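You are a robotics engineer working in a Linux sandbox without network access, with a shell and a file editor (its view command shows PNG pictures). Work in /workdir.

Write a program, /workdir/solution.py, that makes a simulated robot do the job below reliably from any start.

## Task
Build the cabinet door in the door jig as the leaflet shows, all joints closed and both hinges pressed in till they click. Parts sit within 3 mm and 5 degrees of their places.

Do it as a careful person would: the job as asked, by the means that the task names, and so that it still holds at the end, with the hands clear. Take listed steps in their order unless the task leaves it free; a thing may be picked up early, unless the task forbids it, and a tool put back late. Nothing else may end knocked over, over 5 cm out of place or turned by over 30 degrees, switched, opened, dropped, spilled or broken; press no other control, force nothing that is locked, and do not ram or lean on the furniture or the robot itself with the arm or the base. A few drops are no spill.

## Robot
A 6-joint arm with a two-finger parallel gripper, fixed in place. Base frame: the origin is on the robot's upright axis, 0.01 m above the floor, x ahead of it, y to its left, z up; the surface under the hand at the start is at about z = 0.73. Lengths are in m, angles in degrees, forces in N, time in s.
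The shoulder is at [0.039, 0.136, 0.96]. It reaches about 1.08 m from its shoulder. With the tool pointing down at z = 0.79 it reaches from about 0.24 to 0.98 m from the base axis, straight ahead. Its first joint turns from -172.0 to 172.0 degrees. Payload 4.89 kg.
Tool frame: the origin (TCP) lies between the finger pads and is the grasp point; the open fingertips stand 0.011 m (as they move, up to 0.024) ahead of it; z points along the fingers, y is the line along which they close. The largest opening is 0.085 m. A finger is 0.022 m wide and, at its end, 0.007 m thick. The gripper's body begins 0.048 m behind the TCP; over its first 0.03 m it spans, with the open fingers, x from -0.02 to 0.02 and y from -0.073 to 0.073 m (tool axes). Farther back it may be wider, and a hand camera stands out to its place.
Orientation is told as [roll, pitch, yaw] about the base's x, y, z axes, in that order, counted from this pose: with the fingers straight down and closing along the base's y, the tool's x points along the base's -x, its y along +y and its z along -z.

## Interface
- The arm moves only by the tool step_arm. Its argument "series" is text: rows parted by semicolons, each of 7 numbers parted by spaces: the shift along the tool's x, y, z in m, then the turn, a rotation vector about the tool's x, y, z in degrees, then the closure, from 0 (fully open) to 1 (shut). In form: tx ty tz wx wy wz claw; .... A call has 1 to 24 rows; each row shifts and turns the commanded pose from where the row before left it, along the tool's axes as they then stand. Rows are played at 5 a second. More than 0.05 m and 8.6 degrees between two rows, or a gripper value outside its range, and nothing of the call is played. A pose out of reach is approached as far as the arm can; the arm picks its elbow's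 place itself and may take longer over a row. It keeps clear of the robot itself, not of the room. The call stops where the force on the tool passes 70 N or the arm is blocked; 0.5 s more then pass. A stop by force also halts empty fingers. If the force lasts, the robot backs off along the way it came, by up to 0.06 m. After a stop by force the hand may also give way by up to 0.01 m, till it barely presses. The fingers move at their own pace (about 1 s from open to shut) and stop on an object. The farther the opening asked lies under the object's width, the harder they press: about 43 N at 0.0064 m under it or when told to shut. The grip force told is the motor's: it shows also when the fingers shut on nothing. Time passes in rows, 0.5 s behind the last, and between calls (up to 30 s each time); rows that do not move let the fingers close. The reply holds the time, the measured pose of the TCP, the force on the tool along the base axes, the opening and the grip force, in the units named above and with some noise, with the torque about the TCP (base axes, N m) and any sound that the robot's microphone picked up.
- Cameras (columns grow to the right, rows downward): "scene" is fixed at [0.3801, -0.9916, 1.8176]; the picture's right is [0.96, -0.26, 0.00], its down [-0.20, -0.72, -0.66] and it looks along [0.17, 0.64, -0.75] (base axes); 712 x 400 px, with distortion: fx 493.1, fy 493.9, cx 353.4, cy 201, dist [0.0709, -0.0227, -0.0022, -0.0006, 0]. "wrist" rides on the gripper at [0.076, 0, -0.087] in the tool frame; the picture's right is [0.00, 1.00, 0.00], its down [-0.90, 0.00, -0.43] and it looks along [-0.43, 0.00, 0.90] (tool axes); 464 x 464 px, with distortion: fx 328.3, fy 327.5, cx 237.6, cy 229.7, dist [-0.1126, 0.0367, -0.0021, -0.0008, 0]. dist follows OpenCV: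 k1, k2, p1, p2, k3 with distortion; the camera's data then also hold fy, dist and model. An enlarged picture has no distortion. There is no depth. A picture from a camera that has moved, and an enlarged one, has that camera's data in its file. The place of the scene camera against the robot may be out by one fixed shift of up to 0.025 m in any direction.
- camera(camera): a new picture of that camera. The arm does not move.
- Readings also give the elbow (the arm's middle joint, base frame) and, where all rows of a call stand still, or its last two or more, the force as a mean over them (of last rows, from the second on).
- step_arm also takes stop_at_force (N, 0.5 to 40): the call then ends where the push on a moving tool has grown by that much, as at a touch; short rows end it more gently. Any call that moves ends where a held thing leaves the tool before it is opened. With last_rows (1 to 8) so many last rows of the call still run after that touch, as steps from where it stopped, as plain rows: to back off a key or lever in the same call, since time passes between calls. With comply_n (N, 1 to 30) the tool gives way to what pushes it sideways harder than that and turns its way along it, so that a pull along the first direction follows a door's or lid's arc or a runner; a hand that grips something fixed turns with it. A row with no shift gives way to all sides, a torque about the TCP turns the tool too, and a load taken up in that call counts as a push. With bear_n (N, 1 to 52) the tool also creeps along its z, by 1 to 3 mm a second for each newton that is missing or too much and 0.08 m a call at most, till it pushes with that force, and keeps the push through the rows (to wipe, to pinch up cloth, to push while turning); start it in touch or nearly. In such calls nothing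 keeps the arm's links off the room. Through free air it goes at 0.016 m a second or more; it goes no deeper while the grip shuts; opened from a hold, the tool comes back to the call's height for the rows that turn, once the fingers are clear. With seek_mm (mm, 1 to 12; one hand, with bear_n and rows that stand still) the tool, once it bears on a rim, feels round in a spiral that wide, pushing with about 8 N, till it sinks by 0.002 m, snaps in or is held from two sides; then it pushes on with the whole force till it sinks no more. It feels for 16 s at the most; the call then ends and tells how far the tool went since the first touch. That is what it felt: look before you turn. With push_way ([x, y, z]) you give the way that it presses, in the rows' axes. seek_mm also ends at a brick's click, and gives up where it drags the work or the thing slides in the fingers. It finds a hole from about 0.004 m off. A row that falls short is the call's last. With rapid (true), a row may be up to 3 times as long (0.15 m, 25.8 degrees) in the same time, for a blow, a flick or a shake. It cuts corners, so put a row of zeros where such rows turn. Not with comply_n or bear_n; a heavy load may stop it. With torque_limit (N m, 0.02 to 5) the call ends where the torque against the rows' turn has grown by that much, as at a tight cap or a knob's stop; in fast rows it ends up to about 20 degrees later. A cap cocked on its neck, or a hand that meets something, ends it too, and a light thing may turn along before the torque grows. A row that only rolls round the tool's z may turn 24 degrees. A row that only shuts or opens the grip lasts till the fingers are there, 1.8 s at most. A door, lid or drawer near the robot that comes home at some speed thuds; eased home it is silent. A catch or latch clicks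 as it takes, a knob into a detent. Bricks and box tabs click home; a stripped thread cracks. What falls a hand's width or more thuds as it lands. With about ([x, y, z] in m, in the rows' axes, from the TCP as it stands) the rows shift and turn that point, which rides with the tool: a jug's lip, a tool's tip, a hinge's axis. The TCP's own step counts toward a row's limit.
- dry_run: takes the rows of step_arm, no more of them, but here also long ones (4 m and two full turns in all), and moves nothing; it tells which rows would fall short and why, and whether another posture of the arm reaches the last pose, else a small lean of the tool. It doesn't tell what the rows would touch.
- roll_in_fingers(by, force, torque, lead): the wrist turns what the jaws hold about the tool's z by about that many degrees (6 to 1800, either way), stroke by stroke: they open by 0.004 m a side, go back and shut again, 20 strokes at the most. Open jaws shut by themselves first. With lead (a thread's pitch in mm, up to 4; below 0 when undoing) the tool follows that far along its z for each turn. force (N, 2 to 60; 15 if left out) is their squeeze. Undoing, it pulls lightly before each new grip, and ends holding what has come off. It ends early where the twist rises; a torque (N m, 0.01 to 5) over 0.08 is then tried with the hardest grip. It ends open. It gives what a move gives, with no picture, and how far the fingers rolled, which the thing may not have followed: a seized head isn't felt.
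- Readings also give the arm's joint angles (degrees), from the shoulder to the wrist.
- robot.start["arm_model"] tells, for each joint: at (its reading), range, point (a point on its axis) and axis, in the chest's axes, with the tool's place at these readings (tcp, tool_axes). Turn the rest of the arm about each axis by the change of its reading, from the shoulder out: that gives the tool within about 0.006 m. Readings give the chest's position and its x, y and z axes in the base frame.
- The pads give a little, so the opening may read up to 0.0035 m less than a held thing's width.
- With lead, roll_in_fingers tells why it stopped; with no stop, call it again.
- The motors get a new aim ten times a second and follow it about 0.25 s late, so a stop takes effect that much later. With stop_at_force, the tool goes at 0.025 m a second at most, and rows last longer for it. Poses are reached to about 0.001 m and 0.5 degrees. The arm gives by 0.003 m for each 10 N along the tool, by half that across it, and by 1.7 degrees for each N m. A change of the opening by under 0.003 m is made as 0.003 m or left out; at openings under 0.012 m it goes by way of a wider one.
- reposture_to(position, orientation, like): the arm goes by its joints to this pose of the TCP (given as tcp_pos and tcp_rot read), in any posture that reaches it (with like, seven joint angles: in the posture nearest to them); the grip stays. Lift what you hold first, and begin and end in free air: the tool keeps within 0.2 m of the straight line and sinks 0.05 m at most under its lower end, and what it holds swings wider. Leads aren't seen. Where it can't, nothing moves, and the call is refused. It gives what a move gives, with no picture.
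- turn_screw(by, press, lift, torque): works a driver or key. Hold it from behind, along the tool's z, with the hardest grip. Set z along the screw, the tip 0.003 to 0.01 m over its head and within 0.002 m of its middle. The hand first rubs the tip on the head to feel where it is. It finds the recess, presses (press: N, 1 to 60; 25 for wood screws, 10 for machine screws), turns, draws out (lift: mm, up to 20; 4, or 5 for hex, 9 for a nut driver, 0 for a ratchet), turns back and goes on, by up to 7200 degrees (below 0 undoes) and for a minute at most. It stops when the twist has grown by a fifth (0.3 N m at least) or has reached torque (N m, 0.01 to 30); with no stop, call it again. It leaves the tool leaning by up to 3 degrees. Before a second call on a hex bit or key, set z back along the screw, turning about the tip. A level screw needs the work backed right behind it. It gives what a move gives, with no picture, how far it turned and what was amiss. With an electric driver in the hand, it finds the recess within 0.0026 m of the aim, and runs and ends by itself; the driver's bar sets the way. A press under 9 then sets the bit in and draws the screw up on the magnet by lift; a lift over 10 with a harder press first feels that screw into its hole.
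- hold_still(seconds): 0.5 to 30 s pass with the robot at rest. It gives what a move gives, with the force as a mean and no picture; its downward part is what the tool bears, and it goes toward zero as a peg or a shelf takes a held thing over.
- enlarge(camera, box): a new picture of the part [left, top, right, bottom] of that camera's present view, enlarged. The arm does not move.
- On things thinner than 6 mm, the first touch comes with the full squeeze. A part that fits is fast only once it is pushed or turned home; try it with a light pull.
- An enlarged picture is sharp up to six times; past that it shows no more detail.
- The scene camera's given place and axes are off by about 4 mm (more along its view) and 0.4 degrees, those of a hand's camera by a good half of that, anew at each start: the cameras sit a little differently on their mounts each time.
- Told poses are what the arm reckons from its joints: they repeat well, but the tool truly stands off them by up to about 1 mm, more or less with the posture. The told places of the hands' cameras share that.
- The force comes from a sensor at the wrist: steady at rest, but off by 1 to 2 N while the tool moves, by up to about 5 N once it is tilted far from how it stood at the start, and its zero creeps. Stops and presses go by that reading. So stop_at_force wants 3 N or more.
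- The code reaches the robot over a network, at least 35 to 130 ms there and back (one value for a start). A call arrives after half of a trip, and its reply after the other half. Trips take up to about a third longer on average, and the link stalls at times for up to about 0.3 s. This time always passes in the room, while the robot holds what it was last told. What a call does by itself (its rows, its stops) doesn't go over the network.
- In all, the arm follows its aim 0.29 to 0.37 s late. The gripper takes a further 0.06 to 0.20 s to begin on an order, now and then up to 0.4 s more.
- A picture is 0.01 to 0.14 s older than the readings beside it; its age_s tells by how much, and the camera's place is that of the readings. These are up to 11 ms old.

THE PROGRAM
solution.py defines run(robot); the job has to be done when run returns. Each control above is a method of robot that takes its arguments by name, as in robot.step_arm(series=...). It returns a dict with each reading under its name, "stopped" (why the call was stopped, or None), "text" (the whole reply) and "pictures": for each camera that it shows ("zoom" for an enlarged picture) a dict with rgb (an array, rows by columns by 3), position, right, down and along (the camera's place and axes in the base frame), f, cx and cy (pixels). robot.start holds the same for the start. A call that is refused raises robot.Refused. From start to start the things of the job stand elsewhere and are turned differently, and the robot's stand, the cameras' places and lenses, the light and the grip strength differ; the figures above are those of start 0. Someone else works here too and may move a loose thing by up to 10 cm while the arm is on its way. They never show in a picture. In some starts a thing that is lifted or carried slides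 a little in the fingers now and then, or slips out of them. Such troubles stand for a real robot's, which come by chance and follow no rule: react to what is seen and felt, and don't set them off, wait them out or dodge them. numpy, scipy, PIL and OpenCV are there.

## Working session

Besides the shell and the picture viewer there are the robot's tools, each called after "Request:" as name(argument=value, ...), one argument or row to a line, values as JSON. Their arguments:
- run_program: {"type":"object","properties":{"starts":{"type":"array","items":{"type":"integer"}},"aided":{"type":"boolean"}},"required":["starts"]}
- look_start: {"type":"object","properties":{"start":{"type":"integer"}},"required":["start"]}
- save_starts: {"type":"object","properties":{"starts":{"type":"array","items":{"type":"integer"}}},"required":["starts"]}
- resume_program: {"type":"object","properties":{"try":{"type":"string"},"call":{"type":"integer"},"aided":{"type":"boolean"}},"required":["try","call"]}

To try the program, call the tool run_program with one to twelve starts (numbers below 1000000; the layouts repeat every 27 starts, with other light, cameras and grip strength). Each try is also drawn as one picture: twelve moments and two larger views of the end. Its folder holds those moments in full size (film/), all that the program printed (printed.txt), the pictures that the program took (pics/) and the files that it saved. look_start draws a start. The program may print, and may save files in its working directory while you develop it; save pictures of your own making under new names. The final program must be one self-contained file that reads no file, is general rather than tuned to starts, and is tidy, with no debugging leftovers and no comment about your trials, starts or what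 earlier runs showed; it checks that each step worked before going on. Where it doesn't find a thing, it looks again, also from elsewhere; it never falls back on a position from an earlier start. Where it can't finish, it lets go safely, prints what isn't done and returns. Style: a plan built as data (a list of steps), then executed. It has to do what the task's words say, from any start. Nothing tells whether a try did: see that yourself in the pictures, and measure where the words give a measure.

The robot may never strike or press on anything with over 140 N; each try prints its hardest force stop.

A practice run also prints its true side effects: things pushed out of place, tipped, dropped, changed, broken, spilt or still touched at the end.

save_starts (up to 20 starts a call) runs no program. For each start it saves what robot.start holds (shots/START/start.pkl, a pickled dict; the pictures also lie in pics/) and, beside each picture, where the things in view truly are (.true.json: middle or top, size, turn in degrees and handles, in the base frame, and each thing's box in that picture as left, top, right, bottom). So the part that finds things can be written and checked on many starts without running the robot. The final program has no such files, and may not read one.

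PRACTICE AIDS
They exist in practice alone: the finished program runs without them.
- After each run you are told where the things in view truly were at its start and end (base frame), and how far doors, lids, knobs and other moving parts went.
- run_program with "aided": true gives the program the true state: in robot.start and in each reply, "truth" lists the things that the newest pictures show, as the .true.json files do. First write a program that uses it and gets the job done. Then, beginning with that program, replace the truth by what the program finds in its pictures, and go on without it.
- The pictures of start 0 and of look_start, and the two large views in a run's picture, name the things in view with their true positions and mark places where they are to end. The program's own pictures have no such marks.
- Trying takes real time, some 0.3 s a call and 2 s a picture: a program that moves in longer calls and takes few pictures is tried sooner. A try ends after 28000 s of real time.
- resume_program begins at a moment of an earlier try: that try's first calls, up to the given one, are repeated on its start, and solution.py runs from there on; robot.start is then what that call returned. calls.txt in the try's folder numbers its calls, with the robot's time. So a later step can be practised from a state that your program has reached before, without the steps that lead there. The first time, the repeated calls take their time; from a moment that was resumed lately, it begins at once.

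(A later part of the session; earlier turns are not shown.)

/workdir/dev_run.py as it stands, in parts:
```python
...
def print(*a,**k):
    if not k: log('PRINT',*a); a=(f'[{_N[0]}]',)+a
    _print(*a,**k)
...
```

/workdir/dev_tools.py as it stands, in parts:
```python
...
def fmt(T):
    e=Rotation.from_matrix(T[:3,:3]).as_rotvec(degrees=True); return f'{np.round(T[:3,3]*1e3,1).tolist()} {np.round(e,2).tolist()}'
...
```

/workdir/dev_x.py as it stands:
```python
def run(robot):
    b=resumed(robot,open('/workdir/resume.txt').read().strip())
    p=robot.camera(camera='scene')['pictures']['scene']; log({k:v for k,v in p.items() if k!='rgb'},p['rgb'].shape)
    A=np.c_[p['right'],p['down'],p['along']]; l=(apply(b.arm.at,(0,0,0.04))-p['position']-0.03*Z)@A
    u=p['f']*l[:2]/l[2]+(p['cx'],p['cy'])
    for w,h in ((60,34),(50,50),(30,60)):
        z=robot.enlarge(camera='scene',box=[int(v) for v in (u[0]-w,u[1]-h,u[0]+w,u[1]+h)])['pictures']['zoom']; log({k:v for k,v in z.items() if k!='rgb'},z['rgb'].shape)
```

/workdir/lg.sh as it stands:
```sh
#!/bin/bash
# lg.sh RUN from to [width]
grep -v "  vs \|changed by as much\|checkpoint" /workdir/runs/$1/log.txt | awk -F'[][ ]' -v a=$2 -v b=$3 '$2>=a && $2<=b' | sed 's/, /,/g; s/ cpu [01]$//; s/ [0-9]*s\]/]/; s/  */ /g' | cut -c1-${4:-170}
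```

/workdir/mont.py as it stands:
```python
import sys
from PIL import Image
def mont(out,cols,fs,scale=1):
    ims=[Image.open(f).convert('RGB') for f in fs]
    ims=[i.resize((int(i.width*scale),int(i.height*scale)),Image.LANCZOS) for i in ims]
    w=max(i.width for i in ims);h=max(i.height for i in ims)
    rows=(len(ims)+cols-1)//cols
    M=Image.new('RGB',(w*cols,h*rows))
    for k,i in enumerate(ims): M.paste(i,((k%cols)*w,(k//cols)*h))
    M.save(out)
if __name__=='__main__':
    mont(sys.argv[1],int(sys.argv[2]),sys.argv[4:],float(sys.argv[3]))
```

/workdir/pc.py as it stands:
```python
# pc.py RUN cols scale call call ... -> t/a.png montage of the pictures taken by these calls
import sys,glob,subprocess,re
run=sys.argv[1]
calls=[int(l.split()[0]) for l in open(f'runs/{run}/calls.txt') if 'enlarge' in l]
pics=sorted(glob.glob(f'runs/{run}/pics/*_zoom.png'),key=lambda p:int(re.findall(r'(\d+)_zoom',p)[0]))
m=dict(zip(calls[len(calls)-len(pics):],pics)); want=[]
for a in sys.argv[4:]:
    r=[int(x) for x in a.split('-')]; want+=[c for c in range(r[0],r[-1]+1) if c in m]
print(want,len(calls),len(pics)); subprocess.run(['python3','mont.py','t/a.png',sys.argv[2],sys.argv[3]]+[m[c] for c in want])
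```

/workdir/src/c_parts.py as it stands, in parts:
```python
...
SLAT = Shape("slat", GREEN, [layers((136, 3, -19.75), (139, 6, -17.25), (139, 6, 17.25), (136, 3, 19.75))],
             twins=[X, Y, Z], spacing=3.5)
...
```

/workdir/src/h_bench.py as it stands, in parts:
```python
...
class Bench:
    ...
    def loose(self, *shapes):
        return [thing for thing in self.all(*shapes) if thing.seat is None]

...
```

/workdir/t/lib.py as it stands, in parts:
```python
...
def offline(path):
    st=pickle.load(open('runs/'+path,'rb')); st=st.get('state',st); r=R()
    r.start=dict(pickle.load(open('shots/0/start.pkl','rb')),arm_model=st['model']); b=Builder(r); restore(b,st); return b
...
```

View /workdir/t/a.png

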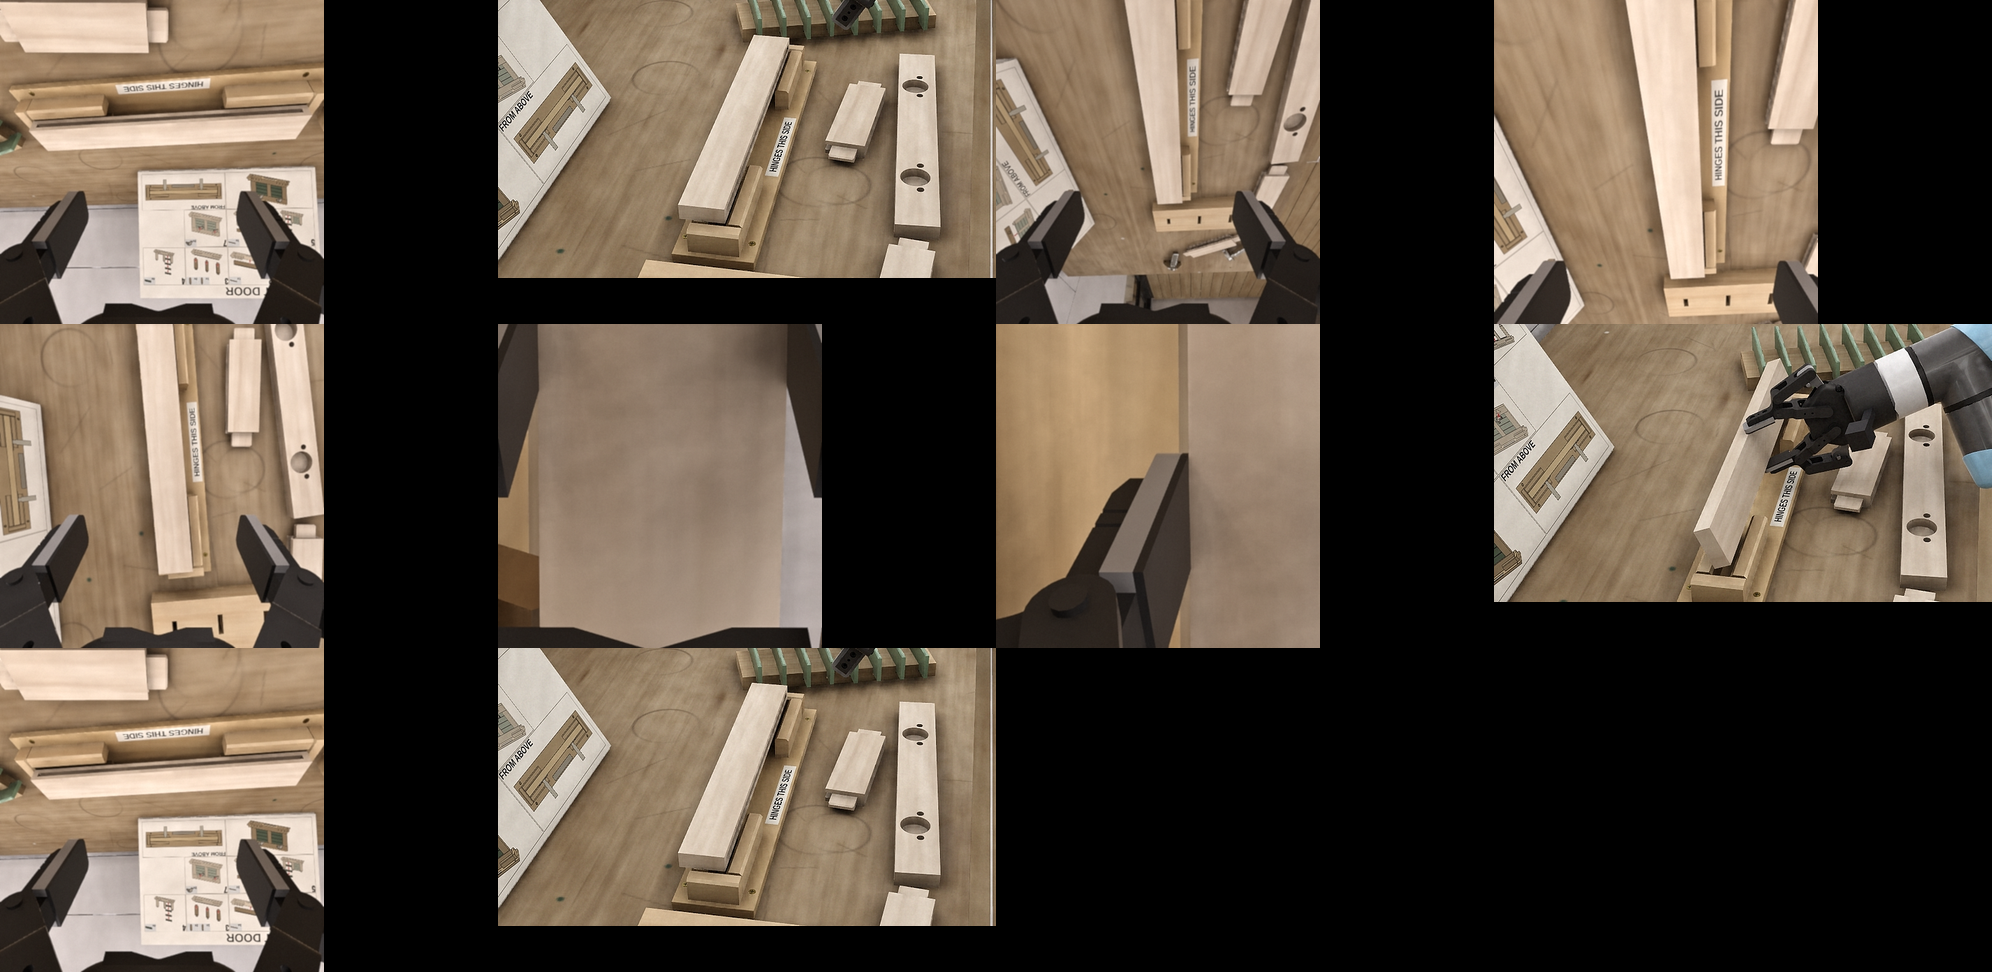

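```bash
cd /workdir; ./lg.sh 027_start15 280 460 170 | grep -v "\] door\|held slat\|line_up\|feed\|true " | head -40; ./lg.sh 027_start15 700 885 170 | grep -v "\] door\|held slat\|line_up\|feed\|true " | head -40
```

```text
[282] take gap 6.0/6.0
[283] DROP slat [260.1,20.3,243.4] [-0.04,0.4,162.37] row 9 of 40
[284] ! heard: thud [0.4,0.5,-0.3] 0.018
[286] PRINT fit the left slat 2: the slat slipped out of the fingers
[298] find_missing [] [('slat',[-0.3,-0.9,0.6])] cpu 2
[298] next_move slat seat=True cost 5.8 grip [28.2,-24.1,0.0] [25.15,113.44,113.44] open 58
[304] refresh slat [824.9,-370.9,736.0] [-89.17,-6.34,6.74] [-0.1,-0.9,-0.0]
[304] next_move slat seat=True cost 0.1 grip [0.0,0.0,28.0] [0.0,180.0,0.0] open 24
[310] refresh slat [738.0,-443.7,763.4] [-0.17,-0.35,92.93] [-0.0,0.3,0.4]
[310] next_move slat seat=True cost 0.1 grip [0.0,0.0,28.0] [0.0,180.0,0.0] open 24
[317] take gap 6.0/6.0
[347] lower False [-83.5,0.2,240.4] [-0.24,-0.16,0.04] [-0.8,0.7,-0.7] cpu 2
[365] lower True [-82.9,-0.0,112.4] [-0.1,-0.21,-0.0] [0.4,0.2,0.1] cpu 2
[372] PRINT fit the left slat 2: the left slat 2 has to be set in anew
[373] next_move slat seat=True cost 1.1 grip [0.0,0.0,33.0] [0.0,180.0,0.0] open 24
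[379] refresh slat [785.0,-47.5,841.7] [-3.54,2.84,-93.92] [0.0,-1.5,-4.3]
[379] next_move slat seat=True cost 0.2 grip [0.0,0.0,28.0] [0.0,180.0,0.0] open 24 cpu 2
[385] refresh slat [701.4,-450.2,763.1] [0.11,-0.28,92.92] [0.4,-0.2,0.1]
[385] next_move slat seat=True cost 0.2 grip [0.0,0.0,28.0] [0.0,180.0,0.0] open 24 cpu 2
[392] take gap 6.0/6.0
[393] DROP slat [176.2,-103.4,179.0] [0.04,0.31,132.28] row 12 of 36
[394] ! heard: thud [0.0,0.6,0.0] 0.018
[396] PRINT fit the left slat 2: the slat slipped out of the fingers
[408] find_missing [] [('slat',[0.3,-0.3,1.4])] cpu 3
[408] next_move slat seat=True cost 1.7 grip [0.0,-21.7,0.0] [0.0,127.28,127.28] open 58 cpu 2
[414] refresh slat [648.5,-279.3,736.0] [-86.94,-26.83,26.88] [0.5,-0.3,-0.0]
[414] next_move slat seat=True cost 1.7 grip [0.0,-21.7,0.0] [0.0,127.28,127.28] open 58 cpu 2
[424] touch_down tip 0.3 F [0.3 0.8 0.4]
[426] take gap 39.6/39.5
[444] lower True [-84.1,-1.4,174.0] [0.2,0.36,0.41] [-1.7,-0.4,-0.3] cpu 3
[451] PRINT fit the left slat 2: the left slat 2 has to be set in anew
[452] next_move slat seat=True cost 0.2 grip [0.0,0.0,28.0] [0.0,180.0,0.0] open 24 cpu 2
[458] refresh slat [783.6,-53.2,886.0] [-0.35,0.45,-93.97] [-0.4,-6.2,0.0]
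[458] next_move slat seat=True cost 0.2 grip [0.0,0.0,28.0] [0.0,180.0,0.0] open 24 cpu 2
[702] inspect left slat 2 None None
[702] STEP fit the left slat 3 t=1007
[702] next_move slat seat=True cost 0.0 grip [0.0,0.0,28.0] [0.0,180.0,0.0] open 24
[708] refresh slat [665.1,-449.0,762.6] [0.06,0.15,92.93] [0.1,0.0,-0.4]
[708] next_move slat seat=True cost 0.0 grip [0.0,0.0,28.0] [0.0,180.0,0.0] open 24
[714] take gap 6.0/6.0
[715] DROP slat [294.2,-148.8,107.2] [0.26,-0.31,-173.0] row 3 of 36
[718] PRINT fit the left slat 3: the slat slipped out of the fingers
[730] find_missing [] [('slat',[-0.6,-1.0,0.9])] cpu 2
[730] next_move slat seat=True cost 0.0 grip [0.0,0.0,28.0] [0.0,180.0,0.0] open 24 cpu 2
[736] refresh slat [629.3,-452.5,763.1] [0.2,-0.34,92.93] [0.3,0.5,0.1]
[736] next_move slat seat=True cost 0.0 grip [0.0,0.0,28.0] [0.0,180.0,0.0] open 24 cpu 2
[743] take gap 6.0/6.0
[744] DROP slat [213.9,-162.9,162.3] [-0.47,0.2,146.79] row 10 of 36
[745] ! heard: thud [0.7,0.2,-1.2] 0.018
[746] ! heard: thud,thud [0.5,0.3,-1.1] 0.018
[747] PRINT fit the left slat 3: the slat slipped out of the fingers
[759] find_missing ['slat'] [('slat',[-0.6,-1.0,0.9])] cpu 6
[797] find_missing [] [('slat',[0.1,-1.2,0.3])] cpu 5
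[797] next_move slat seat=True cost 0.0 grip [0.0,0.0,28.0] [0.0,180.0,0.0] open 24 cpu 2
[803] refresh slat [593.5,-453.7,762.6] [-0.19,-0.36,92.98] [0.5,0.3,-0.4]
[803] next_move slat seat=True cost 0.0 grip [0.0,0.0,28.0] [0.0,180.0,0.0] open 24 cpu 2
[811] PRINT fit the left slat 3: the fingers missed the slat
[812] next_move slat seat=True cost 0.0 grip [0.0,0.0,28.0] [0.0,180.0,0.0] open 24 cpu 2
[819] refresh slat [591.3,-454.1,763.1] [-0.39,-0.1,93.24] [0.3,-0.1,0.1]
[819] next_move slat seat=True cost 0.0 grip [0.0,0.0,28.0] [0.0,180.0,0.0] open 24 cpu 3
[826] PRINT fit the left slat 3: the fingers missed the slat
[827] next_move slat seat=True cost 0.0 grip [0.0,0.0,28.0] [0.0,180.0,0.0] open 24 cpu 2
[834] refresh slat [588.1,-454.5,764.1] [2.71,-1.01,93.48] [0.1,-0.5,1.1]
[834] next_move slat seat=True cost 1.0 grip [0.0,0.0,28.0] [0.0,180.0,0.0] open 18 cpu 2
[841] PRINT fit the left slat 3: the fingers missed the slat
[842] next_move slat seat=True cost 1.0 grip [0.0,0.0,28.0] [0.0,180.0,0.0] open 18 cpu 2
[849] refresh slat [586.6,-453.9,763.0] [0.17,0.14,92.1] [1.6,0.1,-0.0]
[849] next_move slat seat=True cost 1.0 grip [0.0,0.0,28.0] [0.0,180.0,0.0] open 18 cpu 2
[856] PRINT fit the left slat 3: the fingers missed the slat
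[857] next_move slat seat=True cost 1.0 grip [0.0,0.0,28.0] [0.0,180.0,0.0] open 18 cpu 2
[864] refresh slat [583.7,-454.6,763.7] [0.74,0.24,93.11] [-0.3,-0.6,0.7]
[864] next_move slat seat=True cost 2.0 grip [0.0,0.0,28.0] [0.0,180.0,0.0] open 14 cpu 2
[871] PRINT fit the left slat 3: the fingers missed the slat
[872] next_move slat seat=True cost 2.0 grip [0.0,0.0,28.0] [0.0,180.0,0.0] open 14 cpu 2
```

```bash
cd /workdir && python3 pc.py 027_start15 6 0.6 370-372 449-451 797-803 876-879 1137-1143
```

```text
[370, 371, 372, 449, 450, 451, 797, 799, 800, 802, 803, 876, 878, 879, 1137, 1139, 1140, 1142, 1143] 608 608
```

View /workdir/t/a.png

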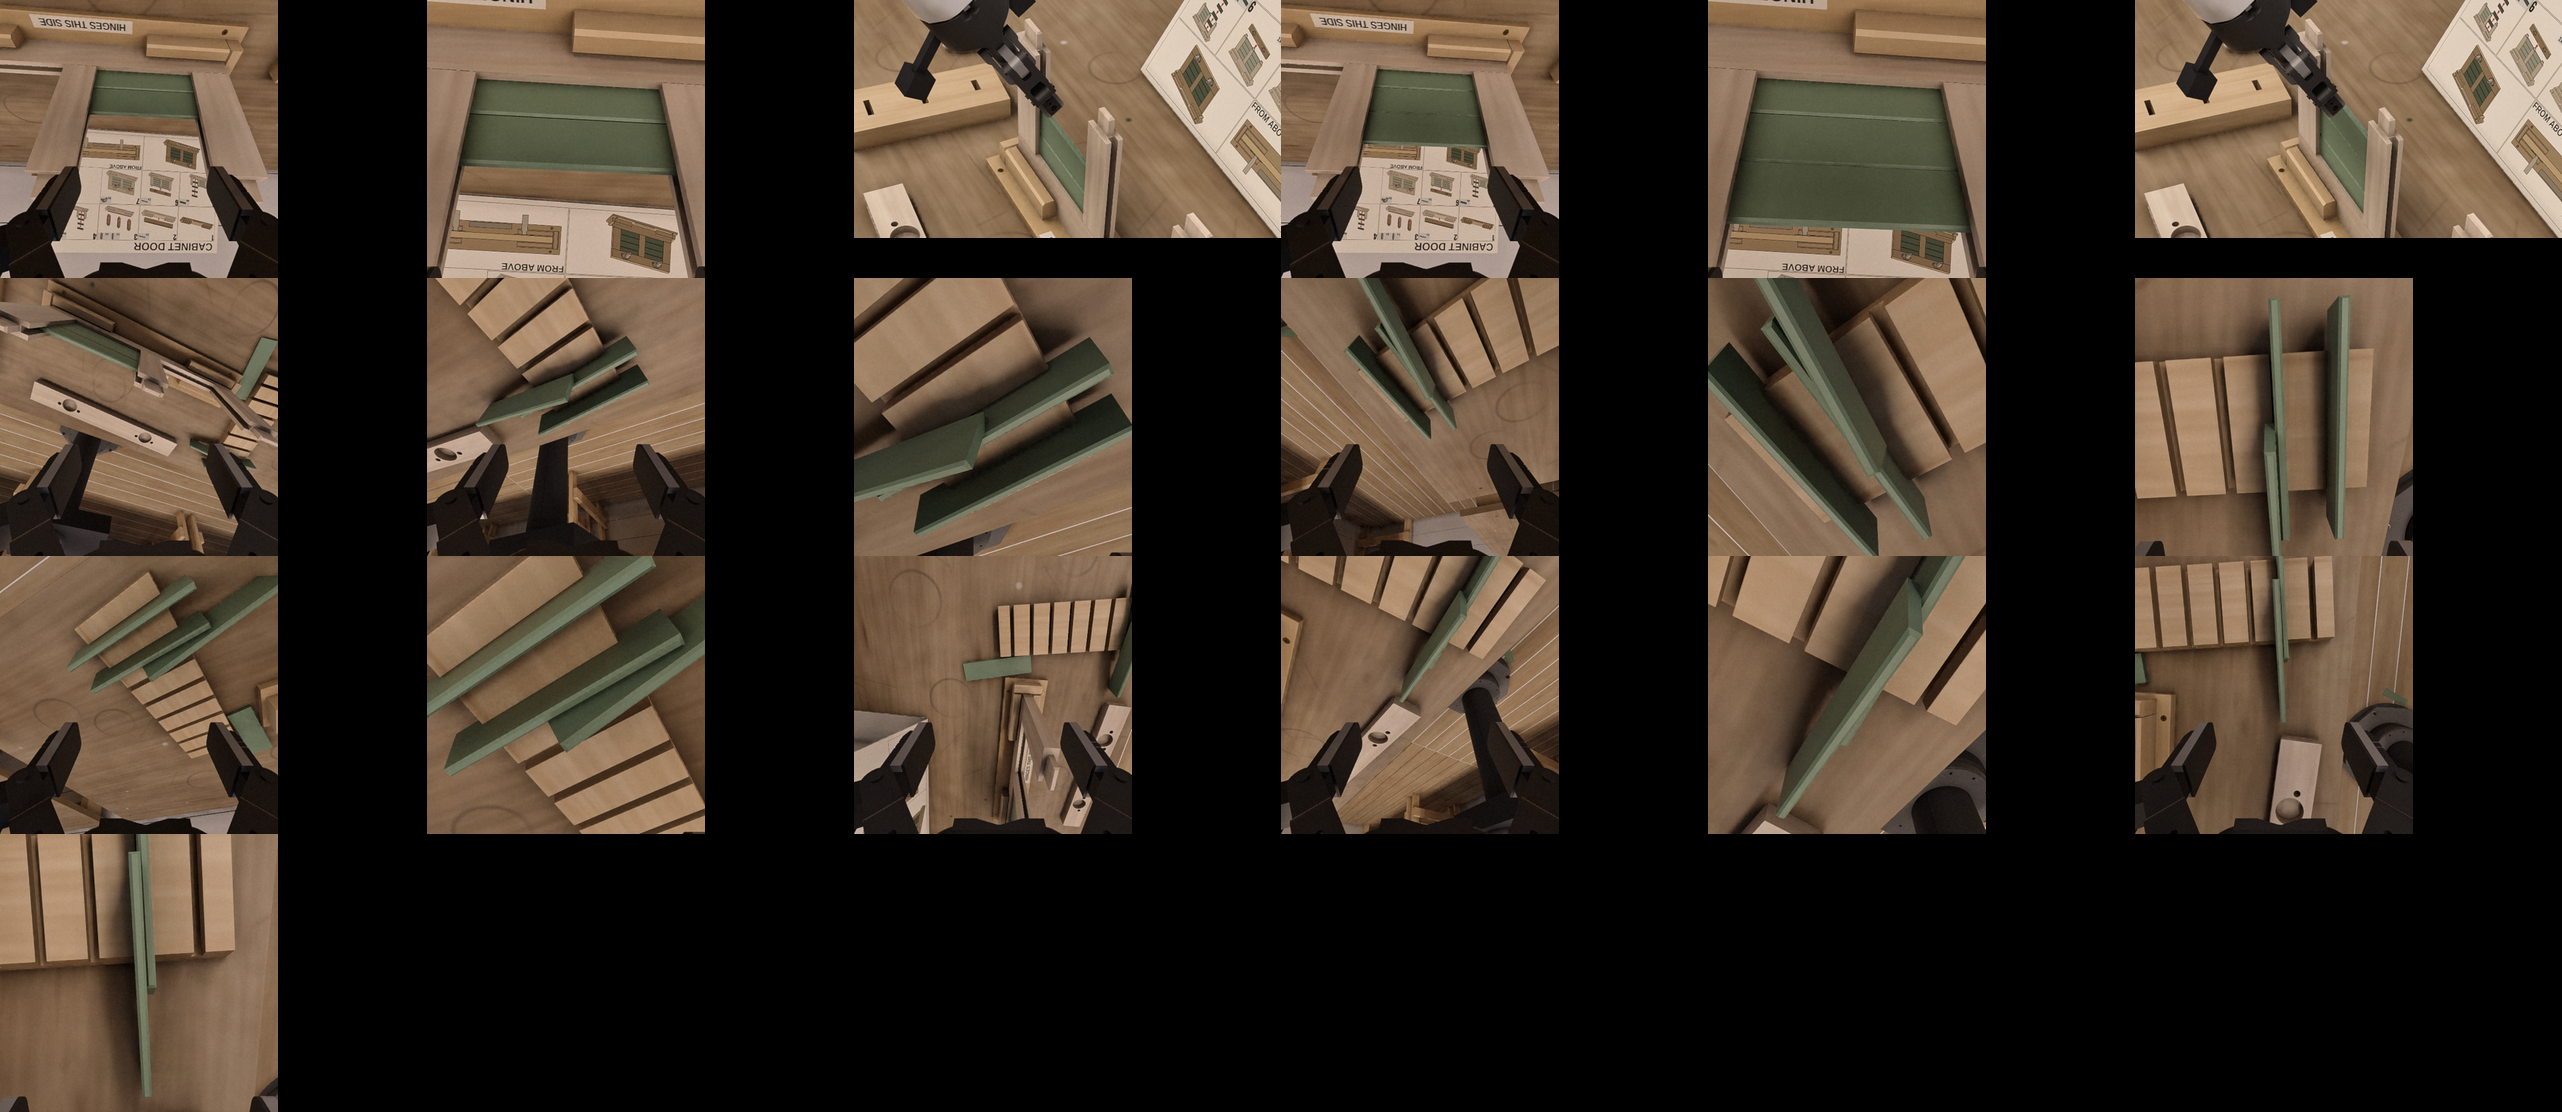

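```bash
cd /workdir && grep -H "left the tool" runs/02[1-7]_*/log.txt | grep -v PRINT | sed 's/runs.//; s/.log.txt//; s/: the held.*measured one//; s/  */ /g' | cut -c1-110; ./lg.sh 027_start27 60 330 170 | grep -v "\] door\|held \|line_up\|feed" | grep -v "next_move.*seat=\[" | head -42; cat > t/x4.py <<'EOF'
exec(open('/workdir/t/lib.py').read())
for f in sorted(glob.glob('runs/027_start15/ck*.pkl'),key=os.path.getmtime)[-4:-2]:
    b=offline(f[5:]); print(f)
    for t in b.loose(SLAT): print('  ',fmt(t.pose))
EOF
python3 t/x4.py
```

```text
021_start9:[556 809s] ! stopped in row 6 [-0.1, 0.1, -0.1] 0.0
021_start9:[1021 1450s] ! heard: thud | stopped in row 12 [-0.5, 0.3, 0.2] 0.0
021_start9:[1129 1599s] ! stopped in row 1 [-0.4, 0.2, 0.0] 0.0
021_start9:[1144 1617s] ! stopped in row 1 [-0.3, 0.0, -0.1] 0.0
021_start9:[1176 1653s] ! stopped in row 1 [-0.3, 0.4, 0.0] 0.0
021_start9:[1316 1830s] ! heard: thud | stopped in row 6 [3.3, -1.4, 1.5] 0.0188
024_start4:[108 272s] ! stopped in row 6 [0.2, -0.7, 0.1] 0.0
025_start2:[802 1130s] ! stopped in row 5 [-1.5, 0.1, 0.3] 0.0
025_start2:[832 1169s] ! heard: thud | stopped in row 10 [-0.9, -0.7, 0.1] 0.0051
025_start2:[999 1356s] ! heard: thud | stopped in row 16 [-0.2, -1.9, 0.5] 0.004
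025_start2:[1029 1388s] ! stopped in row 7 [-0.1, 0.4, -0.7] 0.0181
026_start10:[363 682s] ! heard: thud | stopped in row 6 [-0.4, -1.4, 0.6] 0.0
026_start5:[174 367s] ! heard: thud | stopped in row 4 [-0.6, 1.1, -1.4] 0.0
026_start5:[807 1340s] ! heard: thud | stopped in row 11 [-0.8, 0.4, 0.0] 0.0
026_start7:[634 1080s] ! heard: thud | stopped in row 19 [0.0, 0.0, -0.2] 0.0
026_start7:[755 1241s] ! stopped in row 7 [0.8, -0.8, 0.1] 0.0
027_start16:[201 429s] ! stopped in row 7 [-1.0, -3.2, 2.3] 0.026
027_start16:[1000 1480s] ! heard: thud | stopped in row 13 [-0.5, -1.8, 1.5] 0.0
[61] refresh plain stile [677.0,-86.5,760.2] [0.05,0.03,-89.5] [-0.0,0.5,0.2]
[61] next_move plain stile seat=True cost 0.0 grip [30.0,0.0,27.3] [0.0,180.0,0.0] open 37
[68] take gap 18.7/19.0
[69] DROP plain stile [-14.3,-50.3,93.4] [0.17,0.38,-1.69] row 2 of 7
[72] PRINT fit the plain stile: the plain stile slipped out of the fingers
[77] PRINT fit the plain stile: the plain stile is not in its seat
[88] find_missing [] [('plain stile',[-0.5,-0.3,0.6])] cpu 9
[93] refresh plain stile [673.8,-99.4,745.1] [-68.97,-69.04,69.72] [-0.2,-0.4,1.1]
[100] take gap 50.0/50.0
[127] lower True [0.7,8.3,45.4] [-23.03,-0.13,0.12] [-2.1,-0.0,3.0] cpu 2
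[133] PRINT fit the plain stile: the plain stile is not in its seat
[144] find_missing [] [('plain stile',[-0.3,-1.0,-0.9])] cpu 9
[149] refresh plain stile [768.6,-106.3,784.9] [-45.0,43.0,-79.44] [-0.4,-0.3,-0.1]
[156] take gap 50.0/50.0
[173] lower True [0.2,8.4,44.8] [-23.21,0.07,0.08] [-2.0,0.7,-1.2] cpu 2
[179] PRINT fit the plain stile: the plain stile is not in its seat
[190] find_missing [] [('plain stile',[-0.2,-0.4,0.1])] cpu 8
[195] refresh plain stile [768.9,-106.3,784.9] [-87.1,-91.33,55.63] [-0.1,-0.3,-0.1]
[201] take gap 50.0/50.0
[228] lower True [-0.8,8.7,44.7] [-23.25,0.09,0.03] [-1.9,0.8,-0.7] cpu 2
[234] PRINT fit the plain stile: the plain stile is not in its seat
[245] find_missing [] [('plain stile',[-1.1,-0.7,0.4])] cpu 9
[250] refresh plain stile [777.2,-105.4,785.2] [-70.63,67.0,-67.1] [-0.8,-1.4,1.2]
[257] take gap 50.0/50.0
[281] lower True [0.2,8.5,44.8] [-23.2,0.08,-0.02] [-1.6,1.4,-0.5] cpu 2
[287] true plain stile [0.7,16.9,37.5] -87.0 90
[287] inspect plain stile None None
[287] STEP fit the center rail t=437
[287] next_move center rail seat=True cost 0.8 grip [0.0,-17.1,56.3] [-100.84,-100.84,-41.77] open 58
[293] PRINT fit the center rail: the center rail is not where it was
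[304] find_missing [] [('center rail',[-2.0,-0.3,0.1])] cpu 4
[304] next_move center rail seat=True cost 2.0 grip [0.0,-21.6,16.3] [-100.84,-100.84,-41.77] open 58
[310] refresh center rail [578.8,93.5,755.8] [-91.84,14.28,33.84] [-2.2,-0.5,1.8]
[310] next_move center rail seat=True cost 2.0 grip [0.0,-21.6,16.3] [-100.84,-100.84,-41.77] open 58
[316] take gap 40.3/40.0
[317] DROP center rail [-197.5,-157.1,130.1] [-87.48,41.79,-100.3] row 5 of 48
[318] ! heard: thud [2.1,1.5,0.0] 0.052
[321] PRINT fit the center rail: the center rail slipped out of the fingers
runs/027_start15/ck884.pkl
   [581.0, -454.9, 764.1] [2.99, -0.47, 93.24]
   [557.8, -454.4, 762.9] [-0.08, 0.07, 92.71]
   [824.9, -370.9, 736.0] [-89.17, -6.34, 6.74]
   [824.4, -371.0, 736.9] [-9.37, 126.75, -120.14]
   [825.1, -371.2, 736.3] [-8.81, 124.5, -121.73]
runs/027_start15/ck934.pkl
   [824.9, -370.9, 736.0] [-89.17, -6.34, 6.74]
   [824.4, -371.0, 736.9] [-9.37, 126.75, -120.14]
   [825.1, -371.2, 736.3] [-8.81, 124.5, -121.73]
   [824.2, -371.0, 741.3] [-3.02, 112.43, -130.38]
```

```bash
cd /workdir && wc -l src/* && cat build.sh && ls
```

```text
   101 src/a_math.py
   124 src/b_shapes.py
   156 src/c_parts.py
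   182 src/d_arm.py
   272 src/e_eye.py
   111 src/f_find.py
   113 src/g_room.py
   345 src/h_bench.py
    54 src/i_grips.py
   256 src/j_hands.py
   375 src/k_build.py
    37 src/l_plan.py
  2126 total
#!/bin/bash
# usage: build.sh            -> final program
#        build.sh dev_x.py   -> sources + dev tools + that run file
cd /workdir
if [ -z "$1" ]; then cat src/*.py > solution.py; else cat src/*.py dev_tools.py "$@" > solution.py; fi
python3 -c "import ast;ast.parse(open('solution.py').read())" && wc -l solution.py
bak
build.sh
dev_drop.py
dev_run.py
dev_survey.py
dev_sweep.py
dev_tools.py
dev_x.py
ed.py
ex_base.py
lg.sh
log.txt
mont.py
pc.py
pics
resume.txt
runs
shots
solution.py
src
start0
t
```

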